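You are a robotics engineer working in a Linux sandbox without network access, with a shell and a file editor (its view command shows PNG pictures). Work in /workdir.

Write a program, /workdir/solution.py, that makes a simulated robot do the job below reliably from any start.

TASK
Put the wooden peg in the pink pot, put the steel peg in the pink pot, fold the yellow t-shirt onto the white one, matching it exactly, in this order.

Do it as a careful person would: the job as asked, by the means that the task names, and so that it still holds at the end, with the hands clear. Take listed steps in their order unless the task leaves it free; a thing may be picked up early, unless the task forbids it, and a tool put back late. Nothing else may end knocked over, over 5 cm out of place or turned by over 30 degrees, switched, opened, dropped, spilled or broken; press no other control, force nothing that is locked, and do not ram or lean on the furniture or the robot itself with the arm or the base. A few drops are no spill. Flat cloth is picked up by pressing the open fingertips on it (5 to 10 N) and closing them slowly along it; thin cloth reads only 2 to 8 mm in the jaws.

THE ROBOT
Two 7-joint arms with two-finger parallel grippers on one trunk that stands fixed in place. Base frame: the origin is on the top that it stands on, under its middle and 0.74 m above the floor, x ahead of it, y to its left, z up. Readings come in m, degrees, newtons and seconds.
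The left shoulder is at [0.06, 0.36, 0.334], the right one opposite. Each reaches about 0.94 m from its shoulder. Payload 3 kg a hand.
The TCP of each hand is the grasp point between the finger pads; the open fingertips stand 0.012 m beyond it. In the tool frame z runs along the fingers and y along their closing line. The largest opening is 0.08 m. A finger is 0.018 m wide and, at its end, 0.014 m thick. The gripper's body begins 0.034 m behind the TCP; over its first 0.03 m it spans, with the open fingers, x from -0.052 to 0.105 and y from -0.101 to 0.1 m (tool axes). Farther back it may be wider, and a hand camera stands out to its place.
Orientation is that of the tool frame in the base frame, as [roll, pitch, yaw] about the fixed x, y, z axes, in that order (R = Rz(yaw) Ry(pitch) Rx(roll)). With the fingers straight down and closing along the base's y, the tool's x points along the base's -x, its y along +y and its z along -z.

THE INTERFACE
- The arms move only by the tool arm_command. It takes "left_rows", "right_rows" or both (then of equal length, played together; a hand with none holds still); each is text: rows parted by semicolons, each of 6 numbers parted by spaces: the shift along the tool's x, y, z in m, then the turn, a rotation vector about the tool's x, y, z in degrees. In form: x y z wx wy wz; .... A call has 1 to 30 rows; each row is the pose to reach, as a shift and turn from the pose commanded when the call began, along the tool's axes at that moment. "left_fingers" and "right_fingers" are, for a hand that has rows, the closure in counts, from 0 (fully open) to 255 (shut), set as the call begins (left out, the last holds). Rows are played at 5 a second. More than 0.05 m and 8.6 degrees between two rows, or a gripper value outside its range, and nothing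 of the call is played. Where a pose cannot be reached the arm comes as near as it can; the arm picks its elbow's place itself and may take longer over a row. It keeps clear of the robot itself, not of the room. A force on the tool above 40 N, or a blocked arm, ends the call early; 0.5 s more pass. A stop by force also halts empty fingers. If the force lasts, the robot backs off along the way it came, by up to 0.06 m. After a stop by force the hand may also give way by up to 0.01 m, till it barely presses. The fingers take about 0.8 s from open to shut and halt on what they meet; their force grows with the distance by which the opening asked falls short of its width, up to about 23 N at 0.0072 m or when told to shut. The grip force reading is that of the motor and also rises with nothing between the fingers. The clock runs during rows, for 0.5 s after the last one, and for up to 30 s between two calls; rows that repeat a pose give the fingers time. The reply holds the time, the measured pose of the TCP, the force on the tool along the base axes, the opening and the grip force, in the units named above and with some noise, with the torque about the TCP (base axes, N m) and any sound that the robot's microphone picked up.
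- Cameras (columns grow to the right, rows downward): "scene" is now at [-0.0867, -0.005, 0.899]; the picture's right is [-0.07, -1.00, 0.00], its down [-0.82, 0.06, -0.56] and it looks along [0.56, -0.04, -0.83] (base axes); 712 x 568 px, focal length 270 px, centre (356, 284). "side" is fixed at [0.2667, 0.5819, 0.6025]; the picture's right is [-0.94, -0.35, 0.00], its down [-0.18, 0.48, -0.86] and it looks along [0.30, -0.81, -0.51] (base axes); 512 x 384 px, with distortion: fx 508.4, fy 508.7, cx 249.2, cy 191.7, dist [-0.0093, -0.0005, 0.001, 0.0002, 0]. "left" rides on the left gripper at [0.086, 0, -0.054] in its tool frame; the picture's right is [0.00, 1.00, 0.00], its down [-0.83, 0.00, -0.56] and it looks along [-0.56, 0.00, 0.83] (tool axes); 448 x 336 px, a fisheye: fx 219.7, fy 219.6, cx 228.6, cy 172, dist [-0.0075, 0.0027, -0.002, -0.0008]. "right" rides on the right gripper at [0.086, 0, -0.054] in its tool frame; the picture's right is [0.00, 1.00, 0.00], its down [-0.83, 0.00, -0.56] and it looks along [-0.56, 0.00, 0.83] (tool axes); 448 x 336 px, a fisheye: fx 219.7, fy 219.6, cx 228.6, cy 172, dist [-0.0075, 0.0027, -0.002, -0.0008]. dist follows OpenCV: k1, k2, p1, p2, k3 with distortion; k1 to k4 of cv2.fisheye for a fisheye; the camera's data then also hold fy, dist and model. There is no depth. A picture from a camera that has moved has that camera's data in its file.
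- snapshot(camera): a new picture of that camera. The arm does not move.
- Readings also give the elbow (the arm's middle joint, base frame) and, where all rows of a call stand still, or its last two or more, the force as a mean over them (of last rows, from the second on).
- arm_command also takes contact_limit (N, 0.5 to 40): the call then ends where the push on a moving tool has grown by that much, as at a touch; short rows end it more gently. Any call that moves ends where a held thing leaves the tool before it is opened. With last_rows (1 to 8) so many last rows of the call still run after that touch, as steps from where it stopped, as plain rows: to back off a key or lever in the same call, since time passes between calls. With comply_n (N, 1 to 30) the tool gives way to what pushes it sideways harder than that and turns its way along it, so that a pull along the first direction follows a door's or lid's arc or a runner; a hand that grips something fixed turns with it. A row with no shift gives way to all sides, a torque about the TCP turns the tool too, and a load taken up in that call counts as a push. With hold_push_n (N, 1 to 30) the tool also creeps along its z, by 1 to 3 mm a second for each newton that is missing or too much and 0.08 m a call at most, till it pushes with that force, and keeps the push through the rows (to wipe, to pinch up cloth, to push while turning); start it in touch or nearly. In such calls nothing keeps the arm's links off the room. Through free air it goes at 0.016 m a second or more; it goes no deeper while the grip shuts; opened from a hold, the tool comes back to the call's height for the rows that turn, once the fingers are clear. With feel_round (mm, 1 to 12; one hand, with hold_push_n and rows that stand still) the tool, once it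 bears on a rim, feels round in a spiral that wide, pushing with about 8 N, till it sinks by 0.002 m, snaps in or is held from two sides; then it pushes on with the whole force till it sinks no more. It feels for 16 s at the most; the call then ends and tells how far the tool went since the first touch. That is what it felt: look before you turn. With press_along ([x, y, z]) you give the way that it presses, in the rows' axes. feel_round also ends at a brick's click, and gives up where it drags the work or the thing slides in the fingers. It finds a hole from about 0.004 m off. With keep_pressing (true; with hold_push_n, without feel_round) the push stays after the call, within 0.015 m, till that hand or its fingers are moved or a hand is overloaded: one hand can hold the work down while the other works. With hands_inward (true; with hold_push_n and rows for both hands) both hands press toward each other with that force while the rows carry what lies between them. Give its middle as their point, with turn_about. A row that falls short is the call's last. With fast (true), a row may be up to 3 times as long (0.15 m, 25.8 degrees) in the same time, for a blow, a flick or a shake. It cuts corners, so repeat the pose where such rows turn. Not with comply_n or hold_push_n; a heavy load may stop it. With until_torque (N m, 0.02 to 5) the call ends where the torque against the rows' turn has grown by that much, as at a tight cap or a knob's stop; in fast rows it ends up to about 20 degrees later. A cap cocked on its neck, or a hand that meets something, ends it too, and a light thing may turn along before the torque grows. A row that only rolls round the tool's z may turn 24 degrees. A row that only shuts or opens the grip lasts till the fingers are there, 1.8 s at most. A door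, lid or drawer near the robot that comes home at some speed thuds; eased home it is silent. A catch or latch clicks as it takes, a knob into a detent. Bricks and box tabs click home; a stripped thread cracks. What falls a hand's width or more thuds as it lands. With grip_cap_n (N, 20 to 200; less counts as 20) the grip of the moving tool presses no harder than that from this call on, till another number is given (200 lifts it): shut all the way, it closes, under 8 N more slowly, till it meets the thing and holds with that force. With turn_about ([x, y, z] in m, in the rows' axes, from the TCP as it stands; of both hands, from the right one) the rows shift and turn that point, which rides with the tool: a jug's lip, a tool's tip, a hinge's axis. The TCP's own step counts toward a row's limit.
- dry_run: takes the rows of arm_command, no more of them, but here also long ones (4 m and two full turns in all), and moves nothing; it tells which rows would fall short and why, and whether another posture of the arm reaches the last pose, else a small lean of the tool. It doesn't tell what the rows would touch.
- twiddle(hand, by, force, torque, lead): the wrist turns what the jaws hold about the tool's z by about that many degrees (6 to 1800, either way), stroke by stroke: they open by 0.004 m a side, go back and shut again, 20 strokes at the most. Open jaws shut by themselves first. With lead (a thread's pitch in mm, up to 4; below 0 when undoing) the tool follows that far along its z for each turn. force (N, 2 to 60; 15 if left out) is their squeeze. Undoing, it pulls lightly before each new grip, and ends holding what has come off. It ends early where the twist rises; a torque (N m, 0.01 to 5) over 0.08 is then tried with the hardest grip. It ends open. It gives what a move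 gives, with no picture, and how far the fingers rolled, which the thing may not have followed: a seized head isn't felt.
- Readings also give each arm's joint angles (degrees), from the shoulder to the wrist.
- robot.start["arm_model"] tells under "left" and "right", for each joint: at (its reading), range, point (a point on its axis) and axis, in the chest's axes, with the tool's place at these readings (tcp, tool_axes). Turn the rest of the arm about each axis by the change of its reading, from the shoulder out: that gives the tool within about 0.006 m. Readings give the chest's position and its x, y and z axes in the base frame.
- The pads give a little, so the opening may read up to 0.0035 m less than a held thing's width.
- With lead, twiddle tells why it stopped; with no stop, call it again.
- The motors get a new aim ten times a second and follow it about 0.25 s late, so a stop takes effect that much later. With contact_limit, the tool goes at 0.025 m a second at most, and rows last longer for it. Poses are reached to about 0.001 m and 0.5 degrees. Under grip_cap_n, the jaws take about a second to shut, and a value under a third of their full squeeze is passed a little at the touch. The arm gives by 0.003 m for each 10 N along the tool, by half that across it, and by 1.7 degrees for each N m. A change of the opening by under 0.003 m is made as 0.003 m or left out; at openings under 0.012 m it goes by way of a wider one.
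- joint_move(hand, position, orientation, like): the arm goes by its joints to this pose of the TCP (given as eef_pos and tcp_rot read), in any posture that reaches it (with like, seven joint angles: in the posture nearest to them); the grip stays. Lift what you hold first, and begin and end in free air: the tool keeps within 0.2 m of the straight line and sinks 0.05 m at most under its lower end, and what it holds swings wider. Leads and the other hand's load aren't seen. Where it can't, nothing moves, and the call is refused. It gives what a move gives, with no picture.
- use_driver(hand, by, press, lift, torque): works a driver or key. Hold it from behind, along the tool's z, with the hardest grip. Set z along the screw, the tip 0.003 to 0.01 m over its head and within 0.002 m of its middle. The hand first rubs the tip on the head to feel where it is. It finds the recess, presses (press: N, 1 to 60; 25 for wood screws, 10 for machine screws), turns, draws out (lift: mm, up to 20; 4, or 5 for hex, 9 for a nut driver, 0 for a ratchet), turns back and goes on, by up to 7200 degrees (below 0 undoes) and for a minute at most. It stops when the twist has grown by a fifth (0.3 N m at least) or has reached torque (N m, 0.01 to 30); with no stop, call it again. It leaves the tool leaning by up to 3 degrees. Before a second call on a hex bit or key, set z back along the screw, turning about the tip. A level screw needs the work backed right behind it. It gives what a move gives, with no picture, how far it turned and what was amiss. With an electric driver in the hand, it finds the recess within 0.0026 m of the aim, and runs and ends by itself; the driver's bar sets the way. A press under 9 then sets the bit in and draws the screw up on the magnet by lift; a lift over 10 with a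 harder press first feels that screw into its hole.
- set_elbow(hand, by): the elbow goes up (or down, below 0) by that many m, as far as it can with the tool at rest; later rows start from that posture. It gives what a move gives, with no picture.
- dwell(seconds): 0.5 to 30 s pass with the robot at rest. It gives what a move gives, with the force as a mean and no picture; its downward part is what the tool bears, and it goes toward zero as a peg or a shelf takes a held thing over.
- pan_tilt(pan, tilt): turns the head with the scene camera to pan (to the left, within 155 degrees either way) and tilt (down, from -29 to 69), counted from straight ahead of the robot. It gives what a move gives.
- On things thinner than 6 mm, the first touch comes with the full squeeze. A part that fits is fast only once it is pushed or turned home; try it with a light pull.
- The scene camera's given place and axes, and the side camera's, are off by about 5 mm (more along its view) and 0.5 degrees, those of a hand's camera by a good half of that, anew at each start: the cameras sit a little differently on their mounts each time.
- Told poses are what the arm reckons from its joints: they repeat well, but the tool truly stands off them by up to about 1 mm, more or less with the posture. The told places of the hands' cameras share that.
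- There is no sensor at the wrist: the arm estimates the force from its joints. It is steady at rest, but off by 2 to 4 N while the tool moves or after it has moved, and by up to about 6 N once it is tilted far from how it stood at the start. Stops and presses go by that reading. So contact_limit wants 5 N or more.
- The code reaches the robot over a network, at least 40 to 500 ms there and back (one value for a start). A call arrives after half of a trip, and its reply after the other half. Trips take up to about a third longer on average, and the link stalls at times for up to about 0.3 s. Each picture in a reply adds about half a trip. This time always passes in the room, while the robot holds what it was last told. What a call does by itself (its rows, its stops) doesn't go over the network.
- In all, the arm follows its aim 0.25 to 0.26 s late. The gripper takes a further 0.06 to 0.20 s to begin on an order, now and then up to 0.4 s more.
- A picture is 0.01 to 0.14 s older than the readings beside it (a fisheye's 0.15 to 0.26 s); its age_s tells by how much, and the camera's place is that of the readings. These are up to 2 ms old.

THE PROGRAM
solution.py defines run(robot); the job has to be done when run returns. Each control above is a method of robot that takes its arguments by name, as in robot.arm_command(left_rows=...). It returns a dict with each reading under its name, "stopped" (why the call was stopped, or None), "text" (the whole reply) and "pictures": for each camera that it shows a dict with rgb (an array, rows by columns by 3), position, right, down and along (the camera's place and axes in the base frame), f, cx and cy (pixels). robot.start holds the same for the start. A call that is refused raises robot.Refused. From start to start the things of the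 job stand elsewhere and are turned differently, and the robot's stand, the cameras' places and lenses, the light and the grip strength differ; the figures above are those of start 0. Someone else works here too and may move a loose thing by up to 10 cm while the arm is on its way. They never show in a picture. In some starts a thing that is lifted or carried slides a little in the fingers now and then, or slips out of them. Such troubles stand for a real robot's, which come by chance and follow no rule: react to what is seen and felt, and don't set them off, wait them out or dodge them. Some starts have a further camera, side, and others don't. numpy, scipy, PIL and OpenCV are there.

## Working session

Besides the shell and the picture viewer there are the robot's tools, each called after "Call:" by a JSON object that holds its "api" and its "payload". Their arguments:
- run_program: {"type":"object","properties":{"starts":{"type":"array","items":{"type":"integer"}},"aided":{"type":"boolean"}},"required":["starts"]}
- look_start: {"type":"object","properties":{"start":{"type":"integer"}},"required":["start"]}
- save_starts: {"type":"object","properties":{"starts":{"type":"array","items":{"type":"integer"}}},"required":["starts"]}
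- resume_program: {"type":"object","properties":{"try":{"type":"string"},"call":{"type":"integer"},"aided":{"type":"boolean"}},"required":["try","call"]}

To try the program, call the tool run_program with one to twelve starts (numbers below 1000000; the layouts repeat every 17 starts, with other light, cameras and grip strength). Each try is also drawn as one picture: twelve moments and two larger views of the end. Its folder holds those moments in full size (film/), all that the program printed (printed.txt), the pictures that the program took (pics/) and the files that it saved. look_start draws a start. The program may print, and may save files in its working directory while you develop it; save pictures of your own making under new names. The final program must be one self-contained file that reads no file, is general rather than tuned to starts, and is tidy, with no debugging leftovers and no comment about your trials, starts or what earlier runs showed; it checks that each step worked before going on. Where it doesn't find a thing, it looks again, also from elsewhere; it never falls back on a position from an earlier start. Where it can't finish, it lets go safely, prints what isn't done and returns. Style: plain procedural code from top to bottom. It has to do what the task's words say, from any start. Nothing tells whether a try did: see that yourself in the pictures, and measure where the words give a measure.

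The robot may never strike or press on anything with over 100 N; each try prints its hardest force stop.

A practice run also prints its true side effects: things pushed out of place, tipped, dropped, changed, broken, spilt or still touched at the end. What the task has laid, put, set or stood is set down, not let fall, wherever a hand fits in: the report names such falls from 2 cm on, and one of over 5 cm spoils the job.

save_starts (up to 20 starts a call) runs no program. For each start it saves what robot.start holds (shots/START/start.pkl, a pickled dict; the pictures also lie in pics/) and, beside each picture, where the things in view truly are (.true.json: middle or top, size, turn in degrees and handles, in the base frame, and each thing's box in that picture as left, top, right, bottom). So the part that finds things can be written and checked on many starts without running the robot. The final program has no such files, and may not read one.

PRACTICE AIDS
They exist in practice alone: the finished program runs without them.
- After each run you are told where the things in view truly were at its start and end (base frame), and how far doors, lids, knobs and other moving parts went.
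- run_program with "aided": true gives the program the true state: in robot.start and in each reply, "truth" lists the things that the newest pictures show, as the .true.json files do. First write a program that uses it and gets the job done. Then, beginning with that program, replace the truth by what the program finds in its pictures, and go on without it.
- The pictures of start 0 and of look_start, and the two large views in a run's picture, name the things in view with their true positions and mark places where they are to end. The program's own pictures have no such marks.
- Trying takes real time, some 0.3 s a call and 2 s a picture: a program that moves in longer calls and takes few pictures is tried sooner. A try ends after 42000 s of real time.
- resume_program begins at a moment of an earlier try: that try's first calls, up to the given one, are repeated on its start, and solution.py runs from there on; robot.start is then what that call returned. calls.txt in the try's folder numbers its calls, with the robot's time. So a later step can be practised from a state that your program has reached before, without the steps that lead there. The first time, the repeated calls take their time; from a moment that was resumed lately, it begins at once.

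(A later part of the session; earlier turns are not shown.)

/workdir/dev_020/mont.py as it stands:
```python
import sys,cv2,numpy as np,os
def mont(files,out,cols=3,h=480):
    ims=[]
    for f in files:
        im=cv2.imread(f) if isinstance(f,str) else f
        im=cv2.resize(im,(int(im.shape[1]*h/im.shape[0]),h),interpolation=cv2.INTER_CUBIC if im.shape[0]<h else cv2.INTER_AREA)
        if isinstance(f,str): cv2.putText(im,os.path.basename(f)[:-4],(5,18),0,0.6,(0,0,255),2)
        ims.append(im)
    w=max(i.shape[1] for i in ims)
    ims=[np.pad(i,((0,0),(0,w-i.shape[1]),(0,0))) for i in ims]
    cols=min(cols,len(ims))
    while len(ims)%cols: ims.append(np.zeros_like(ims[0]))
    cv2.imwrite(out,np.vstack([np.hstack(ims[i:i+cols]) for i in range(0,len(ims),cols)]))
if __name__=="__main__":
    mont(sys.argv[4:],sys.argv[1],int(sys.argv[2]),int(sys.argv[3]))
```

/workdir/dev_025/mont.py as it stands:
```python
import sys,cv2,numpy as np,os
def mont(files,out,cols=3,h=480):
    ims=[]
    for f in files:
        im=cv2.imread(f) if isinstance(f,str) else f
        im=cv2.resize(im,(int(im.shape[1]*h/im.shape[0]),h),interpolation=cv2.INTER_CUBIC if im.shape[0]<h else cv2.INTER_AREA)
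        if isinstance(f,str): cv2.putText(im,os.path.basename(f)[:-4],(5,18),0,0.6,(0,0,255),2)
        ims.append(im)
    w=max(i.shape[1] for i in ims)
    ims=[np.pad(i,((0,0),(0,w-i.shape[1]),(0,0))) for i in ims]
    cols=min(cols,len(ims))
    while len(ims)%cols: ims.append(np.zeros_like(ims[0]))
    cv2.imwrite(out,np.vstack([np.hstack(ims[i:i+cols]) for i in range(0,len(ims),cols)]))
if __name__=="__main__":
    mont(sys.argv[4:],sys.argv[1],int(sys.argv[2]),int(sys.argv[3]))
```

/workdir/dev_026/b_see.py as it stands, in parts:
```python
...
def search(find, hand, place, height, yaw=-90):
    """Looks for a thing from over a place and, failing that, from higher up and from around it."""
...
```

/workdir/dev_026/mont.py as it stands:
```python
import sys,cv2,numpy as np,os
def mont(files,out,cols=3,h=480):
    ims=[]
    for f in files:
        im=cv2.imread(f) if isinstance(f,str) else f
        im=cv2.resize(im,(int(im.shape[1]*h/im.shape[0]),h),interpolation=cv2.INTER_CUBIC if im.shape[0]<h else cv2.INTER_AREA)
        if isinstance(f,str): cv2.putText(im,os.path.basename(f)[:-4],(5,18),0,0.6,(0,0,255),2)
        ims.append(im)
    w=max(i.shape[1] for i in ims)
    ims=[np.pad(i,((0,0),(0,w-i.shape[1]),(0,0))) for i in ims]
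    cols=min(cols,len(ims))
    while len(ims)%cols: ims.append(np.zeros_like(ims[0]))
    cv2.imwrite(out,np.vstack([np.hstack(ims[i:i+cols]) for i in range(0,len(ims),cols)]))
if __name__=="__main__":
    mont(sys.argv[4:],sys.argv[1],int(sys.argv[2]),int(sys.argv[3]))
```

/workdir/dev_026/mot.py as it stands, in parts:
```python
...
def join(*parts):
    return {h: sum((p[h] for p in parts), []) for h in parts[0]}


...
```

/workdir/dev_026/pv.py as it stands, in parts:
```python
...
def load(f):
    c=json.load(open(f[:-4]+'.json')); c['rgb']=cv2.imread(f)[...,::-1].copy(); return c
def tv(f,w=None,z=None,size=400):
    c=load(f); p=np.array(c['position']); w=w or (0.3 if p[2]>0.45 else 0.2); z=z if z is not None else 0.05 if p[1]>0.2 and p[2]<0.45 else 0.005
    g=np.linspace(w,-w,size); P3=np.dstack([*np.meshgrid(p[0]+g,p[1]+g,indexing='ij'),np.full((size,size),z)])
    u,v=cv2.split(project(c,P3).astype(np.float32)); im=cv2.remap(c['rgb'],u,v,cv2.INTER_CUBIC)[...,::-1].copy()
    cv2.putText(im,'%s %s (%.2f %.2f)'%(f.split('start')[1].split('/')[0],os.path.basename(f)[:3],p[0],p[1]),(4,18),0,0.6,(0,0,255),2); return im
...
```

View /workdir/v/m.png

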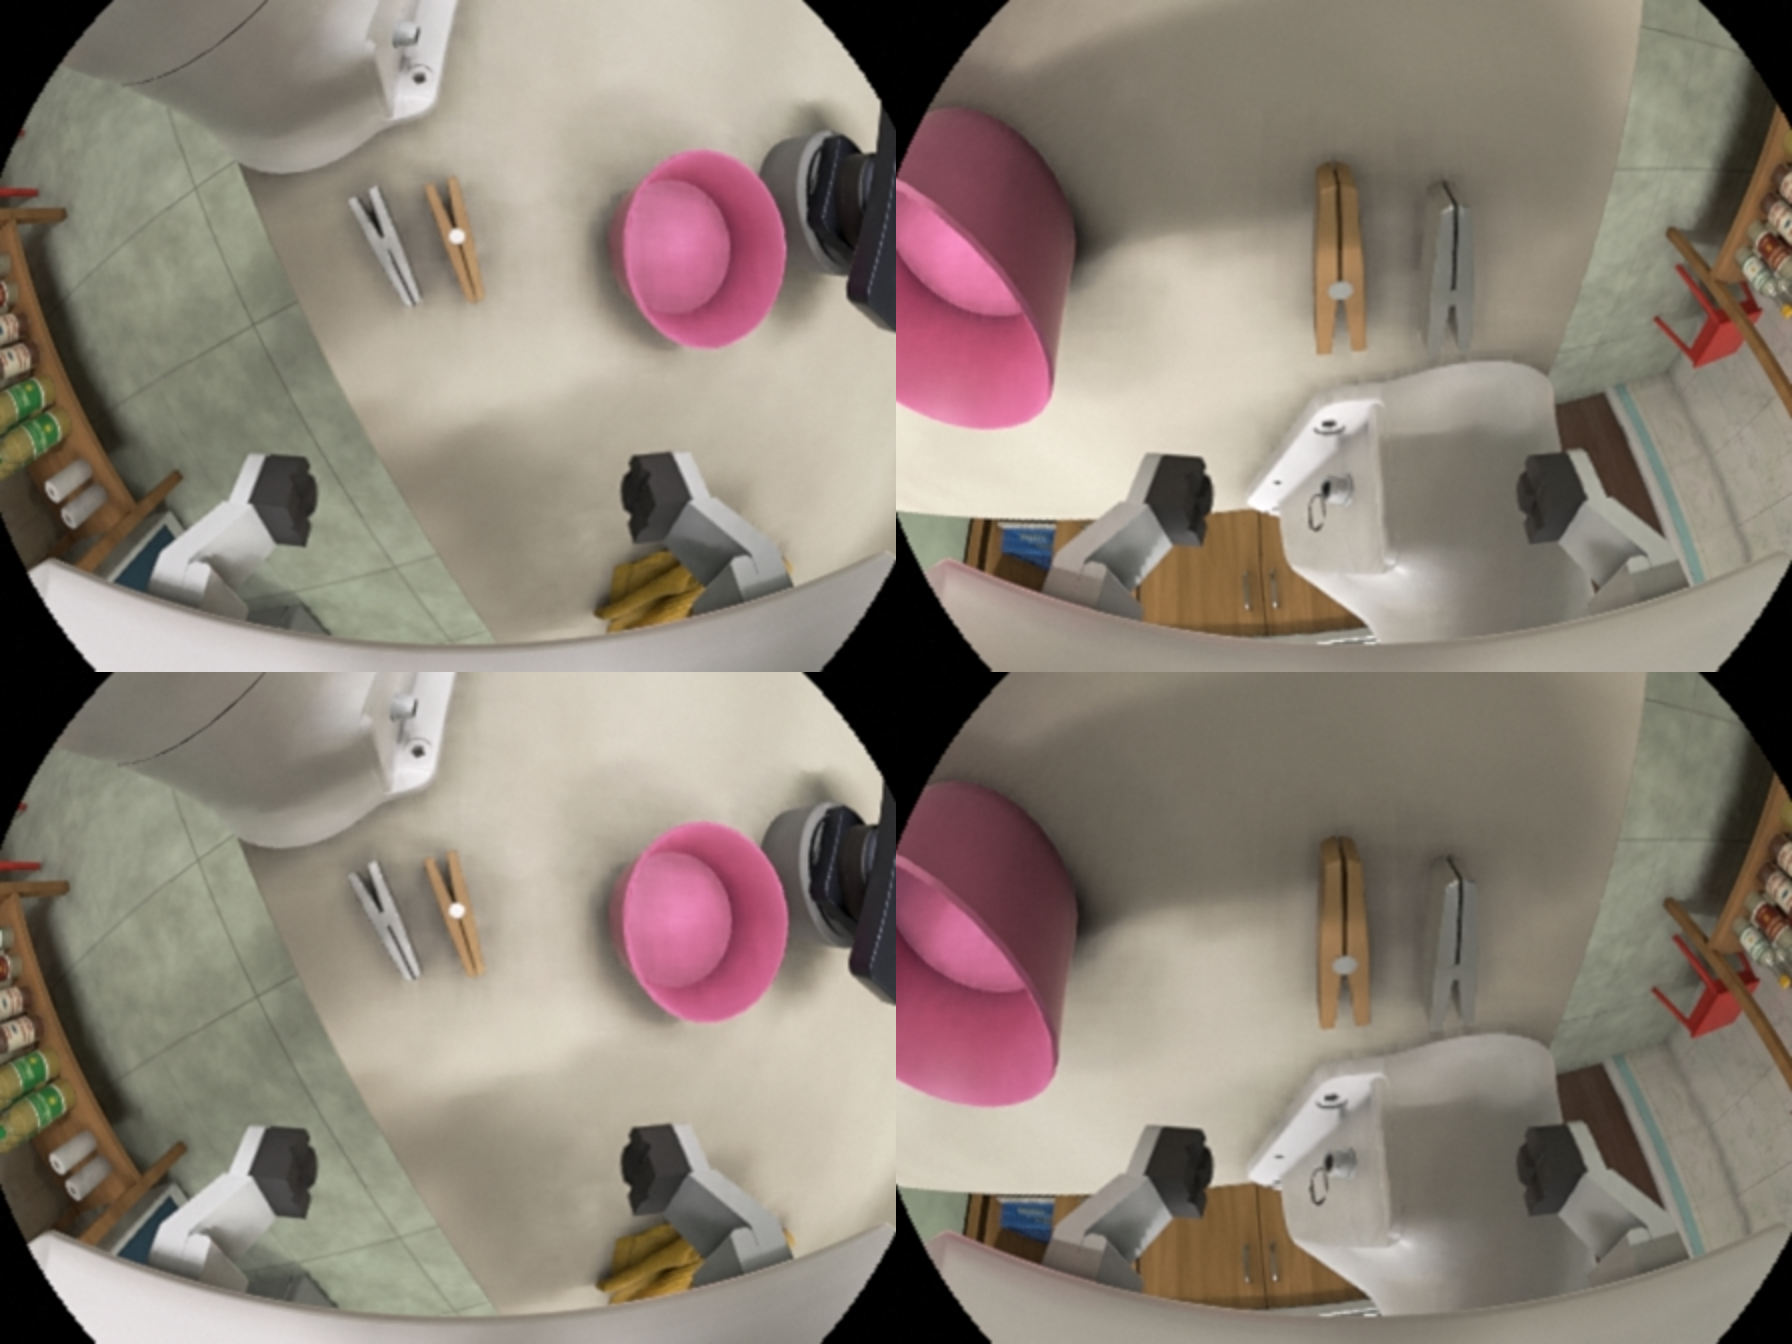

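```bash
cd /workdir; for s in 266 258 264; do echo == $s; grep -n "packet\|pressed\|shut\|change\|carried\|place\|resync" runs/028_start$s/log.txt | tail -32 | cut -c1-215; done
```

```text
== 266
49:   change [-0.0009 -0.0009]
50:[shut] t=162.0 real=1636 | l 0.487 0.264 0.015 -149 -0 0 F[-1.3, 1.8, 7.7] w0.0018 | r 0.199 0.058 0.015 31 0 -0 F[-1.9, -0.9, 7.0] w0.0021
52:[carried] t=164.7 real=1700 | l 0.568 0.130 0.024 -149 -0 -0 F[-0.1, 0.5, 2.2] w0.0018 | r 0.263 -0.047 0.024 32 -0 0 F[-0.7, -1.5, 2.0] w0.0021
57:[pressed] t=177.2 real=1815 | l 0.668 -0.035 0.015 -149 -0 0 F[-0.8, 0.2, 5.3] w0.0381 | r 0.359 -0.191 0.015 31 -0 0 F[-0.2, -2.6, 2.7] w0.0381
58:   change [-0.0004 0.000]
59:[shut] t=178.6 real=1856 | l 0.661 -0.023 0.015 -149 -0 0 F[1.5, -1.8, 4.8] w0.0038 | r 0.351 -0.178 0.015 31 0 0 F[-0.7, -2.2, 5.4] w0.0024
61:[carried] t=182.0 real=1960 | l 0.582 0.105 0.025 -149 -0 0 F[0.8, -2.0, 1.5] w0.0038 | r 0.291 -0.081 0.024 32 0 -0 F[-0.5, -1.0, 1.9] w0.0024
67:[pressed] t=199.2 real=2107 | l 0.222 -0.013 0.016 -59 0 0 F[-1.4, 0.6, 5.4] w0.0399 | r 0.296 -0.134 0.016 121 -0 -0 F[0.1, -2.9, 5.9] w0.0395
68:   change [-0.0014 -0.0014]
69:[shut] t=200.7 real=2148 | l 0.235 -0.006 0.016 -59 0 0 F[-2.4, -2.7, 8.6] w0.0028 | r 0.311 -0.125 0.016 121 0 -0 F[-2.0, -2.9, 10.5] w0.0032
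71:[carried] t=205.3 real=2289 | l 0.562 0.205 0.032 -59 -0 0 F[-0.6, 0.5, 1.5] w0.0028 | r 0.636 0.083 0.032 121 -0 -0 F[-1.1, -0.4, 3.6] w0.0032
75:   packet [0.528 0.102] 32 [0.210 0.173] fill 0.997 True
80:   place [0.350 -0.020] 27 cost 0.0011
83:[pressed] t=234.8 real=2511 | l 0.405 0.107 0.019 -57 0 0 F[-2.1, 1.4, 10.3] w0.0518 | r 0.485 -0.009 0.020 122 -0 -1 F[-1.6, -2.1, 9.3] w0.0518
84:   change [0.000 0.0006]
85:[shut] t=236.2 real=2574 | l 0.423 0.119 0.020 -57 0 0 F[-0.3, -0.2, 7.6] w0.0059 | r 0.502 0.003 0.021 122 0 -0 F[-0.6, -2.6, 10.7] w0.0066
86:[carried] t=238.1 real=2648 | l 0.328 0.048 0.025 -63 0 0 F[0.4, -0.5, 0.7] w0.0059 | r 0.393 -0.077 0.025 117 -0 -0 F[0.3, 0.7, 3.7] w0.0063
92:   packet [0.444 0.025] 24 [0.211 0.172] fill 0.997 True
94:[pressed] t=277.8 real=2900 | l 0.322 0.046 0.019 -65 0 0 F[-0.5, -0.8, 8.7] w0.0518 | r 0.381 -0.082 0.020 114 0 -1 F[-1.1, -3.4, 10.8] w0.0518
95:   change [-0.0002 0.0005]
96:[shut] t=279.2 real=2966 | l 0.342 0.054 0.019 -66 0 0 F[-3.3, -1.5, 9.4] w0.0059 | r 0.401 -0.074 0.020 114 0 -0 F[-1.5, -1.3, 10.9] w0.0038
97:[pressed] t=285.6 real=3281 | l 0.342 0.054 0.019 -66 0 0 F[-3.6, -1.7, 7.3] w0.0059 | r 0.388 -0.078 0.020 114 0 -1 F[-0.4, -5.4, 9.3] w0.0581
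98:   change [0.0002]
99:[shut] t=287.1 real=3347 | l 0.342 0.054 0.019 -66 0 0 F[-3.5, -1.7, 7.4] w0.0059 | r 0.410 -0.068 0.020 115 -0 -0 F[-3.4, -2.6, 11.2] w0.0021
100:[pressed] t=293.2 real=3575 | l 0.342 0.054 0.019 -66 0 0 F[-3.1, -1.6, 7.4] w0.0059 | r 0.394 -0.076 0.019 114 -0 -1 F[-1.4, -1.8, 10.2] w0.0640
101:   change [0.000]
102:[shut] t=294.7 real=3628 | l 0.342 0.054 0.019 -66 0 0 F[-3.2, -1.7, 7.2] w0.0059 | r 0.419 -0.064 0.020 114 -0 -0 F[-1.8, -4.2, 9.8] w0.0021
103:[carried] t=300.0 real=3813 | l 0.364 0.394 0.290 -93 2 -10 F[1.2, -0.9, -1.3] w0.0059 | r 0.356 0.252 0.290 87 -1 10 F[1.4, -2.3, 0.9] w0.0018
104:[carried] t=304.5 real=3992 | l 0.603 0.379 0.070 -94 0 -0 F[-1.0, 0.5, 3.2] w0.0059 | r 0.595 0.238 0.070 87 9 -7 F[-0.2, -0.7, 0.8] w0.0018
108:   packet [0.499 0.303] 170 [0.210 0.226] fill 0.892 False
113:   packet [0.529 0.580] 165 [0.211 0.226] fill 0.893 False
117:    need(stack(packet), "the shirt does not lie squarely on the pile")
== 258
45:[pressed] t=130.9 real=1493 | l 0.497 0.268 0.015 -152 -0 0 F[1.3, 1.3, 7.7] w0.0381 | r 0.194 0.086 0.015 27 0 -0 F[-1.9, 0.0, 8.4] w0.0385
46:   change [-0.0009 -0.0003]
47:[shut] t=132.2 real=1526 | l 0.504 0.256 0.015 -152 -0 0 F[-0.5, 1.2, 6.2] w0.0033 | r 0.201 0.073 0.015 27 0 0 F[-2.3, 2.0, 6.9] w0.0026
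49:[carried] t=134.7 real=1588 | l 0.575 0.117 0.024 -152 -0 -0 F[-0.9, -0.8, 2.0] w0.0033 | r 0.261 -0.043 0.024 28 -0 -0 F[0.3, -1.1, 1.9] w0.0026
54:[pressed] t=145.3 real=1692 | l 0.661 -0.047 0.014 -152 -0 -0 F[-0.9, 1.3, 4.8] w0.0377 | r 0.330 -0.192 0.015 27 0 0 F[-2.5, -0.9, 12.7] w0.0377
55:   change [-0.0011 0.000]
56:[shut] t=146.7 real=1724 | l 0.654 -0.034 0.014 -152 -0 0 F[1.8, -1.5, 4.5] w0.0030 | r 0.324 -0.179 0.015 28 0 0 F[-3.6, -3.2, 25.7] w0.0030
58:[carried] t=149.1 real=1785 | l 0.593 0.084 0.024 -152 -0 0 F[-0.1, -0.4, 2.7] w0.0030 | r 0.274 -0.087 0.024 27 -0 0 F[-0.8, -0.8, 0.9] w0.0030
63:[pressed] t=163.1 real=1925 | l 0.220 -0.003 0.016 -62 0 0 F[-0.7, 0.7, 5.1] w0.0400 | r 0.284 -0.128 0.016 118 0 -0 F[-2.1, -2.0, 6.7] w0.0400
64:   change [-0.0016 -0.0012]
65:[shut] t=164.4 real=1965 | l 0.234 0.004 0.016 -62 0 -0 F[0.8, 0.7, 7.9] w0.0030 | r 0.297 -0.121 0.016 118 0 0 F[-3.1, -1.4, 5.6] w0.0030
67:[carried] t=168.8 real=2092 | l 0.578 0.182 0.032 -62 -0 -0 F[1.0, -2.3, 1.7] w0.0030 | r 0.644 0.057 0.032 118 0 -0 F[-1.3, -0.3, 3.5] w0.0030
71:   packet [0.539 0.081] 28 [0.206 0.170] fill 0.998 True
76:   place [0.340 -0.010] 18 cost 0.0014
78:[pressed] t=197.9 real=2422 | l 0.420 0.098 0.020 -63 0 0 F[-1.5, -1.8, 8.7] w0.0514 | r 0.489 -0.025 0.021 117 0 -1 F[-2.1, -2.6, 11.6] w0.0518
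79:   change [0.0002 0.0011]
80:[shut] t=199.2 real=2487 | l 0.439 0.107 0.020 -62 0 0 F[-1.0, -0.9, 9.1] w0.0070 | r 0.507 -0.015 0.022 117 0 -0 F[-2.8, -1.8, 10.5] w0.0063
81:[carried] t=201.2 real=2565 | l 0.330 0.060 0.024 -73 -0 0 F[1.0, -0.4, 3.9] w0.0070 | r 0.373 -0.074 0.025 108 0 -0 F[-0.4, -0.9, 3.2] w0.0059
87:   packet [0.434 0.017] 13 [0.209 0.169] fill 0.998 True
88:[pressed] t=234.1 real=2807 | l 0.318 0.063 0.019 -78 0 0 F[-0.8, -0.6, 7.6] w0.0518 | r 0.355 -0.073 0.020 103 0 -1 F[-0.7, -1.2, 11.9] w0.0518
89:   change [-0.0001 0.0009]
90:[shut] t=235.5 real=2864 | l 0.340 0.067 0.019 -78 0 0 F[-2.2, -0.6, 9.6] w0.0063 | r 0.377 -0.067 0.021 103 0 -0 F[-5.2, -0.4, 13.1] w0.0030
91:[pressed] t=241.3 real=3168 | l 0.339 0.067 0.019 -77 0 0 F[-2.0, -0.5, 9.7] w0.0063 | r 0.362 -0.071 0.021 103 0 -1 F[-3.1, 0.7, 9.9] w0.0577
92:   change [0.0010]
93:[shut] t=242.7 real=3228 | l 0.339 0.067 0.019 -77 0 0 F[-2.0, -0.6, 9.6] w0.0063 | r 0.387 -0.066 0.021 103 0 -0 F[-4.6, -0.2, 10.6] w0.0022
94:[pressed] t=248.6 real=3496 | l 0.339 0.067 0.019 -77 0 0 F[-1.7, -0.3, 9.5] w0.0063 | r 0.369 -0.070 0.020 103 0 -1 F[-1.7, -0.1, 9.1] w0.0644
95:   change [0.0004]
96:[shut] t=249.9 real=3555 | l 0.340 0.067 0.019 -77 0 0 F[-1.7, -0.6, 9.6] w0.0063 | r 0.397 -0.064 0.021 102 0 -1 F[-1.6, 0.4, 9.5] w0.0022
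97:[carried] t=255.1 real=3715 | l 0.371 0.371 0.288 -92 0 -9 F[0.5, -1.0, -0.5] w0.0059 | r 0.365 0.229 0.288 87 -1 9 F[-0.9, -0.3, 0.9] w0.0022
98:[carried] t=259.8 real=3925 | l 0.609 0.360 0.070 -93 -0 0 F[-1.4, 0.3, 2.2] w0.0059 | r 0.603 0.219 0.070 88 7 -6 F[-0.1, 1.1, 0.1] w0.0022
102:   packet [0.511 0.285] 176 [0.209 0.196] fill 0.944 True
107:   packet [0.528 0.531] 174 [0.210 0.195] fill 0.947 True
== 264
48:[shut] t=139.1 real=1856 | l 0.309 -0.009 0.016 -1 0 -0 F[2.4, -2.8, 7.8] w0.0018 | r 0.579 -0.002 0.015 179 -0 -0 F[-0.5, -3.2, 6.6] w0.0029
49:[carried] t=142.6 real=1944 | l 0.445 0.193 0.500 -63 0 0 F[-0.5, -1.4, -1.6] w0.0018 | r 0.577 -0.068 0.500 117 0 0 F[0.4, 0.5, -1.9] w0.0029
51:[carried] t=148.4 real=2070 | l 0.577 0.261 0.480 -63 -0 10 F[1.9, -3.0, -1.0] w0.0016 | r 0.710 0.000 0.480 117 1 -25 F[0.5, 0.8, -1.2] w0.0029
52:[carried] t=152.2 real=2153 | l 0.203 0.071 0.025 -63 -6 0 F[1.5, -0.1, -0.4] w0.0016 | r 0.336 -0.191 0.024 117 -1 5 F[-0.9, 1.9, 0.5] w0.0029
58:[pressed] t=167.0 real=2275 | l 0.509 0.251 0.015 -156 -0 0 F[0.4, -1.7, 2.6] w0.0385 | r 0.205 0.083 0.014 24 -0 -0 F[-0.8, -2.0, 9.2] w0.0385
59:   change [-0.0009 -0.0011]
60:[shut] t=168.5 real=2310 | l 0.515 0.237 0.015 -156 -0 0 F[-0.8, 0.7, 8.2] w0.0023 | r 0.211 0.070 0.015 24 0 0 F[-1.1, 2.6, 8.2] w0.0023
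62:[carried] t=171.1 real=2368 | l 0.579 0.091 0.024 -156 -0 -0 F[-0.1, -0.4, 0.2] w0.0023 | r 0.259 -0.039 0.024 24 0 0 F[0.0, 0.7, 1.2] w0.0023
68:[pressed] t=190.1 real=2591 | l 0.654 -0.077 0.015 -156 -0 0 F[-0.3, -1.4, 2.8] w0.0377 | r 0.326 -0.196 0.014 24 -0 0 F[-5.2, -6.4, 32.4] w0.0374
69:   change [-0.0004 0.000]
70:   resync left [0.006 -0.014 0.0030 0.007 -0.000 0.000] stopped in row 1 (right hand): the force on the tool passed its limit at 52 N (the readings are from after the stop); the commanded pose is now the measured
71:   resync right [0.007 -0.012 0.0020 0.107 -0.000 0.600] stopped in row 1 (right hand): the force on the tool passed its limit at 52 N (the readings are from after the stop); the commanded pose is now the measure
72:[shut] t=193.4 real=2663 | l 0.654 -0.077 0.015 -156 -0 0 F[0.0, -1.1, 2.4] w0.0021 | r 0.326 -0.195 0.015 24 -0 1 F[-0.1, -0.5, 3.9] w0.0026
74:[carried] t=196.2 real=2728 | l 0.588 0.072 0.023 -156 -0 0 F[0.8, -1.1, 0.3] w0.0021 | r 0.272 -0.075 0.023 24 -0 -0 F[0.3, -1.1, 0.9] w0.0026
78:[pressed] t=207.9 real=2862 | l 0.218 -0.007 0.015 -66 0 0 F[-0.2, -0.7, 8.1] w0.0400 | r 0.279 -0.135 0.016 114 -0 -0 F[0.2, -1.2, 5.4] w0.0395
79:   change [-0.0020 -0.0016]
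80:[shut] t=209.3 real=2901 | l 0.232 -0.002 0.015 -66 1 -0 F[-2.0, -1.9, 12.6] w0.0018 | r 0.293 -0.128 0.016 114 0 -0 F[0.8, 0.0, 4.3] w0.0018
82:[carried] t=213.8 real=3053 | l 0.577 0.157 0.030 -66 -0 0 F[1.2, -0.7, -0.3] w0.0018 | r 0.636 0.026 0.031 114 -0 0 F[0.8, 0.9, 1.3] w0.0018
85:   packet [0.535 0.057] 22 [0.210 0.163] fill 0.995 True
89:   place [0.340 -0.040] 12 cost 0.0015
92:[pressed] t=235.8 real=3257 | l 0.415 0.084 0.019 -68 0 0 F[0.8, -1.2, 7.7] w0.0517 | r 0.472 -0.045 0.020 112 0 -1 F[-0.8, -1.8, 8.9] w0.0515
93:   change [-0.0001 0.0003]
94:[shut] t=237.7 real=3347 | l 0.435 0.091 0.019 -68 0 0 F[1.5, -1.8, 7.4] w0.0052 | r 0.491 -0.037 0.021 112 -0 -0 F[-2.5, 1.0, 10.8] w0.0062
95:[carried] t=239.8 real=3438 | l 0.337 0.032 0.024 -78 -0 0 F[1.4, -1.2, 0.8] w0.0052 | r 0.367 -0.107 0.025 102 0 0 F[-1.0, 0.8, 2.5] w0.0060
101:   packet [0.449 -0.026] 8 [0.214 0.163] fill 0.997 True
102:[pressed] t=279.7 real=3687 | l 0.336 0.029 0.019 -82 0 0 F[-0.7, -1.4, 10.6] w0.0517 | r 0.358 -0.110 0.019 98 0 -1 F[-0.3, -1.6, 7.3] w0.0520
103:   change [-0.0005 -0.0001]
104:[shut] t=281.2 real=3752 | l 0.357 0.031 0.020 -82 0 0 F[-1.7, -2.5, 8.9] w0.0060 | r 0.379 -0.107 0.020 98 -0 -0 F[-1.5, 0.7, 7.3] w0.0057
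105:[carried] t=286.4 real=3978 | l 0.399 0.307 0.293 -88 -0 -0 F[1.1, -2.2, -0.9] w0.0060 | r 0.405 0.166 0.293 92 -0 0 F[0.3, 0.8, -0.6] w0.0057
106:[carried] t=291.3 real=4129 | l 0.640 0.315 0.070 -88 -0 -0 F[-0.9, -0.3, 3.1] w0.0060 | r 0.645 0.175 0.071 92 6 -6 F[-1.8, -1.1, 0.9] w0.0057
110:   packet [0.561 0.244] 181 [0.219 0.168] fill 0.992 True
116:   packet [0.556 0.589] 180 [0.219 0.168] fill 0.995 True
```

```bash
cd /workdir; cat dev/x4.py dev/exp.py dev/pv.py; tail -40 runs/028_start266/calls.txt | cut -c1-150
```

```text
import glob, json


def old_pic(name):
    f = glob.glob("/workdir/runs/026_start%d/pics/%s*.png" % (KEY, name))[0]
    c = json.load(open(f[:-4] + ".json")); c["rgb"] = cv2.imread(f)[..., ::-1].copy()
    return c


def restore(robot):
    S.update(robot=robot, reply=robot.start, moving=[], away=None, table=np.ones(GRID.shape[:2], bool))
    S["aim"], S["free end"] = {hand: measured(hand) for hand in HANDS}, None
    S["near"] = within(np.array([0.3, 0]), 0.65)
    fs = sorted(glob.glob("/workdir/runs/026_start%d/pics/*.png" % KEY))
    cams = [old_pic(os.path.basename(f)[:-4]) for f in fs if not os.path.basename(f).startswith("000")][:2]
    seen = lambda find: next((thing for thing in map(find, cams) if thing), None)
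    S["shirt"] = seen(find_shirt); S["table"] = find_table(cams, S["shirt"]); S["pile"] = seen(find_pile)
    S["near"] = morph(S["table"], cv2.MORPH_DILATE, 0.03); S["tubs"] = seen(find_tubs) or []; S["pot"] = seen(find_pot)
    map_room()


def old_packet(name, angle):
    packet = find_shirt(old_pic(name), 0.015)
    packet["middle"], packet["angle"], packet["size"] = box_of(packet["points"], angle, 25)
    return packet


def corners(tag, origin, angle, cam=None):
    snap(cam or ("side" if "side" in S["robot"].start["pictures"] or P("side", False) else "scene"))
    t = [t for t in S["snap"].get("truth") or [] if t["name"].startswith("yellow")]
    if t:
        pts = np.array(t[0]["own_corners"] + [t[0]["neck"]])
        say(tag, " ".join("(%.3f %.3f %.3f)" % (*local(p[:2], origin, angle), p[2]) for p in pts))


def run(robot):
    restore(robot)
    pile_pic, packet_pic = {255: ("170", "173"), 256: ("154", "156")}[KEY]
    pile, packet = find_pile(old_pic(pile_pic)), old_packet(packet_pic, 22)
    say(pile, packet)
    see = lambda tag: corners(tag, pile["middle"], pile["angle"])
    corners("start", packet["middle"], packet["angle"])
    take_fold(packet)
    corners("taken", packet["middle"], packet["angle"])
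    length = packet["size"][0]
    hang, touch, end = length - 0.015, P("touch", -0.132), length / 2 - 0.022
    at = lambda s, z: pair(pile["middle"] + unit(pile["angle"]) * s, pile["angle"] + 90, PACKET_GRIP, PILE_TOP + TIP + z)
    lift = [eased(shifted(HANDS, unit(packet["angle"]) * s, z)) for s, z in ((0.03, 0.1), (0.11, 0.21), (0.13, 0.27))]
    for leg in lift:
        carry([leg], 0.15); corners("lift", packet["middle"], packet["angle"])
    carry([at(touch - 0.02, hang + 0.04)], 0.15); see("hang")
    bulge = 0.014
    for leg in [at(touch, hang), at(touch + 0.04, hang - 0.03), at((touch + end) / 2 + bulge, hang / 2 + bulge), at(end - 0.015, 0.035), at(end, 0.016)]:
        carry([leg], 0.12); see("down")
    let_go(HANDS, unit(pile["angle"]) * 0.02, 0.05)
    see("end")
"""exp.py FILE 'VARIANTS': the debug build with an experiment appended."""
import sys,os
os.system("python3 /workdir/dev/build.py '%s'"%sys.argv[2])
open('/workdir/solution.py','a').write(open(sys.argv[1]).read())
"""Top views of the last N left-hand pictures of runs: pv.py OUT N COLS RUN..."""
import sys,glob,json,os; sys.path[:0]=['/workdir','/workdir/dev']
os.chdir('/workdir')
from solution import *
from mont import mont
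def load(f):
    c=json.load(open(f[:-4]+'.json')); c['rgb']=cv2.imread(f)[...,::-1].copy(); return c
def tv(f,w=None,z=None,size=400):
    c=load(f); p=np.array(c['position']); w=w or (0.3 if p[2]>0.45 else 0.2); z=z if z is not None else 0.05 if p[1]>0.2 and p[2]<0.45 else 0.005
    g=np.linspace(w,-w,size); P3=np.dstack([*np.meshgrid(p[0]+g,p[1]+g,indexing='ij'),np.full((size,size),z)])
    u,v=cv2.split(project(c,P3).astype(np.float32)); im=cv2.remap(c['rgb'],u,v,cv2.INTER_CUBIC)[...,::-1].copy()
    cv2.putText(im,'%s %s (%.2f %.2f)'%(f.split('start')[1].split('/')[0],os.path.basename(f)[:3],p[0],p[1]),(4,18),0,0.6,(0,0,255),2); return im
if __name__=='__main__':
    N,C=int(sys.argv[2]),int(sys.argv[3]); ims=[]
    for r in sys.argv[4:]: ims+=[tv(f) for f in sorted(glob.glob(f'runs/{r}/pics/*_left.png'))[-N:]]
    mont(ims,sys.argv[1],C,min(400,1800//C))
115 238.1 s arm_command
116 241.7 s arm_command
117 244.7 s arm_command
118 250.5 s arm_command
119 251.8 s arm_command
120 253.6 s arm_command
121 258.5 s arm_command
122 260.3 s arm_command
123 266.1 s arm_command
124 267.0 s arm_command
125 267.1 s snapshot
126 270.7 s arm_command
127 270.9 s snapshot
128 273.6 s arm_command
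129 274.9 s joint_move
130 277.8 s arm_command
131 279.2 s arm_command
132 283.1 s arm_command
133 285.6 s arm_command
134 287.1 s arm_command
135 290.6 s arm_command
136 293.2 s arm_command
137 294.7 s arm_command
138 300.0 s arm_command
139 304.5 s arm_command
140 308.1 s arm_command
141 312.2 s arm_command
142 314.0 s arm_command
143 317.4 s joint_move
144 317.5 s snapshot
145 317.8 s snapshot
146 318.8 s arm_command
147 320.4 s arm_command
148 321.7 s arm_command
149 322.8 s arm_command
150 327.6 s arm_command
151 329.3 s arm_command
152 331.1 s arm_command
153 331.2 s snapshot
154 333.2 s arm_command
```

```bash
cd /workdir; cat > dev/t25.py <<'E'
import glob,re,sys
for f in sorted(glob.glob('runs/0[12]*/log.txt')):
    L=open(f).read().split('\n'); out=[]; pr=None
    for l in L:
        m=re.search(r'\[(pressed|shut)\] t=([\d.]+).*?\| l (\S+) (\S+) (\S+) (\S+) \S+ \S+ F\[(.*?)\] w(\S+) \| r (\S+) (\S+) (\S+) (\S+) \S+ \S+ F\[(.*?)\] w(\S+)',l)
        if not m: continue
        g=m.groups()
        if g[0]=='pressed': pr=g
        elif pr and abs(float(pr[7])-0.052)<0.0012 and abs(float(pr[13])-0.052)<0.0012:
            out.append('L(%s %s) z%s/%s F%4.1f/%4.1f w%s/%s'%(g[2],g[3],g[4][2:],g[10][2:],float(g[6].split(',')[2]),float(g[12].split(',')[2]),g[7][4:],g[13][4:]))
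    if out: print(f[5:-8].ljust(13),' | '.join(out))
E
python3 dev/t25.py
```

```text
015_start127  L(0.472 0.076) z021/019 F11.6/ 8.4 w70/73 | L(0.372 0.010) z020/020 F 9.6/ 8.8 w70/66
015_start136  L(0.372 0.122) z022/020 F11.8/10.4 w53/53 | L(0.237 0.014) z021/020 F12.2/10.5 w53/33
015_start137  L(0.250 -0.012) z052/045 F 0.0/-0.3 w00/00 | L(0.365 0.109) z021/021 F 9.3/10.4 w70/63 | L(0.286 0.005) z020/021 F10.0/10.8 w63/52
015_start139  L(0.421 0.107) z020/021 F 9.6/12.3 w58/64 | L(0.360 0.060) z020/020 F 7.7/10.7 w58/64
018_start144  L(0.478 0.068) z021/021 F 8.4/ 9.2 w65/55 | L(0.387 0.021) z020/020 F11.4/11.5 w61/50
018_start149  L(0.421 0.104) z020/020 F 8.0/ 7.7 w65/65 | L(0.354 0.013) z021/020 F11.2/11.5 w67/73
018_start151  L(0.319 0.183) z021/022 F10.1/12.5 w64/72 | L(0.271 0.094) z020/022 F11.1/12.7 w72/40 | L(0.691 0.260) z062/063 F 7.8/ 5.4 w60/60 | L(0.692 0.271) z061/063 F 6.5/ 7.3 w80/68
018_start153  L(0.420 0.101) z020/021 F 9.7/10.9 w58/65 | L(0.361 0.011) z020/021 F 8.8/10.0 w67/56
018_start154  L(0.361 0.107) z021/020 F11.0/ 9.1 w64/62 | L(0.311 0.007) z021/020 F 9.8/ 9.5 w64/66
018_start156  L(0.436 0.088) z020/022 F 7.8/ 9.6 w62/62 | L(0.348 0.051) z020/020 F10.3/11.9 w59/53 | L(0.627 0.346) z061/062 F 7.2/ 6.7 w62/59
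021_start206  L(0.429 0.141) z021/020 F 8.9/ 9.5 w65/62 | L(0.469 0.072) z020/020 F 9.5/ 9.3 w73/62
021_start208  L(0.437 0.095) z020/021 F 7.8/10.6 w60/65 | L(0.384 -0.005) z020/021 F 8.0/10.3 w57/75
021_start209  L(0.505 0.072) z021/021 F 8.7/11.9 w56/50 | L(0.451 0.036) z020/022 F11.8/10.4 w66/59
021_start210  L(0.425 0.091) z020/021 F 8.3/11.4 w76/84 | L(0.318 -0.004) z020/021 F 9.4/ 9.9 w73/65
021_start211  L(0.428 0.104) z020/021 F10.5/ 9.9 w62/54 | L(0.336 0.005) z020/020 F 9.7/11.4 w66/50
021_start213  L(0.396 0.096) z020/021 F11.0/ 9.7 w70/70 | L(0.324 0.015) z020/021 F10.2/11.0 w64/56
021_start214  L(0.402 0.116) z021/020 F 8.1/ 8.5 w72/56 | L(0.264 -0.020) z021/021 F 8.6/11.1 w59/66
021_start215  L(0.405 0.104) z020/021 F 8.4/11.8 w65/58 | L(0.332 0.042) z020/021 F 8.6/ 8.4 w58/54
021_start216  L(0.415 0.112) z020/021 F 8.8/ 9.2 w60/78 | L(0.333 0.006) z020/021 F 7.8/11.5 w63/54
021_start218  L(0.421 0.105) z020/021 F12.6/ 8.2 w47/66 | L(0.259 0.010) z020/020 F 7.8/10.0 w59/66 | L(0.650 0.298) z062/062 F 9.6/ 5.9 w62/66
021_start219  L(0.321 0.220) z069/067 F-2.5/-0.1 w00/00 | L(0.275 0.096) z020/021 F10.6/ 8.2 w70/77
021_start220  L(0.397 0.104) z021/021 F11.1/ 9.5 w66/59 | L(0.262 0.002) z021/020 F10.5/10.8 w77/68
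022_start210  L(0.318 -0.006) z020/020 F 9.2/10.3 w74/65
025_start241  L(0.419 0.103) z020/020 F 8.8/ 5.6 w59/59 | L(0.359 0.063) z020/020 F 8.7/ 9.8 w56/56
025_start243  L(0.432 0.113) z021/021 F10.1/ 6.5 w64/68 | L(0.352 0.011) z020/020 F 9.0/ 7.2 w64/64
025_start247  L(0.417 0.115) z020/021 F 8.1/ 8.7 w75/65 | L(0.338 0.022) z020/021 F 7.9/11.3 w65/60
025_start249  L(0.419 0.113) z020/021 F 8.7/ 9.2 w49/49 | L(0.332 0.043) z020/020 F 8.3/11.9 w46/38
025_start252  L(0.431 0.093) z021/021 F 9.8/ 9.9 w66/66 | L(0.349 -0.021) z021/021 F 7.2/11.5 w73/66
027_start255  L(0.357 0.004) z020/019 F 8.1/ 9.8 w52/33
028_start255  L(0.416 0.108) z020/021 F10.4/ 9.1 w46/67 | L(0.381 0.013) z020/020 F10.2/10.6 w56/59
028_start256  L(0.382 0.129) z020/021 F 8.9/ 8.6 w55/60 | L(0.303 0.023) z020/020 F 8.1/ 8.5 w52/60
028_start258  L(0.439 0.107) z020/022 F 9.1/10.5 w70/63 | L(0.340 0.067) z019/021 F 9.6/13.1 w63/30
028_start261  L(0.434 0.099) z019/020 F11.1/ 7.4 w51/54 | L(0.324 -0.002) z019/020 F 9.6/ 9.6 w58/51
028_start262  L(0.396 0.121) z020/020 F11.4/ 9.3 w75/72 | L(0.263 -0.001) z020/020 F11.6/10.9 w61/69
028_start263  L(0.437 0.116) z019/020 F 8.0/ 7.2 w55/55 | L(0.353 0.004) z019/019 F 8.8/10.0 w53/57
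028_start264  L(0.435 0.091) z019/021 F 7.4/10.8 w52/62 | L(0.357 0.031) z020/020 F 8.9/ 7.3 w60/57
028_start265  L(0.400 0.140) z019/021 F 8.4/ 9.5 w58/70 | L(0.244 0.011) z019/021 F 7.9/ 8.7 w56/70
028_start266  L(0.423 0.119) z020/021 F 7.6/10.7 w59/66 | L(0.342 0.054) z019/020 F 9.4/10.9 w59/38
028_start267  L(0.428 0.096) z021/021 F 9.1/ 7.5 w62/53 | L(0.301 -0.016) z020/020 F 6.0/ 9.9 w68/53
028_start287  L(0.327 0.216) z019/021 F 8.5/ 6.3 w56/70 | L(0.282 0.095) z019/020 F 6.6/ 9.3 w54/64
```

```bash
cd /workdir; cat > dev/t26.py <<'E'
import sys,glob,os; sys.path[:0]=['/workdir','/workdir/dev']
from pv import *
ims=[]
for r,names in (('028_start266',None),('028_start258',None),('028_start264',None)):
    fs=sorted(glob.glob(f'runs/{r}/pics/*_left.png'))
    print([os.path.basename(f)[:3] for f in fs])
    sel=[f for f in fs if abs(load(f)['position'][2]-0.42)<0.02 and load(f)['position'][1]<0.2][:2]
    ims+=[tv(f,0.17,0.015,600) for f in sel]
mont(ims,'v/m.png',2,600)
E
python3 dev/t26.py
```

```text
['000', '002', '064', '080', '097', '110', '121', '134', '137', '156', '158', '178', '188']
['000', '002', '050', '067', '081', '094', '103', '117', '121', '139', '141', '160', '169']
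['000', '002', '047', '065', '080', '098', '110', '121', '131', '134', '154', '156', '168', '179']
```

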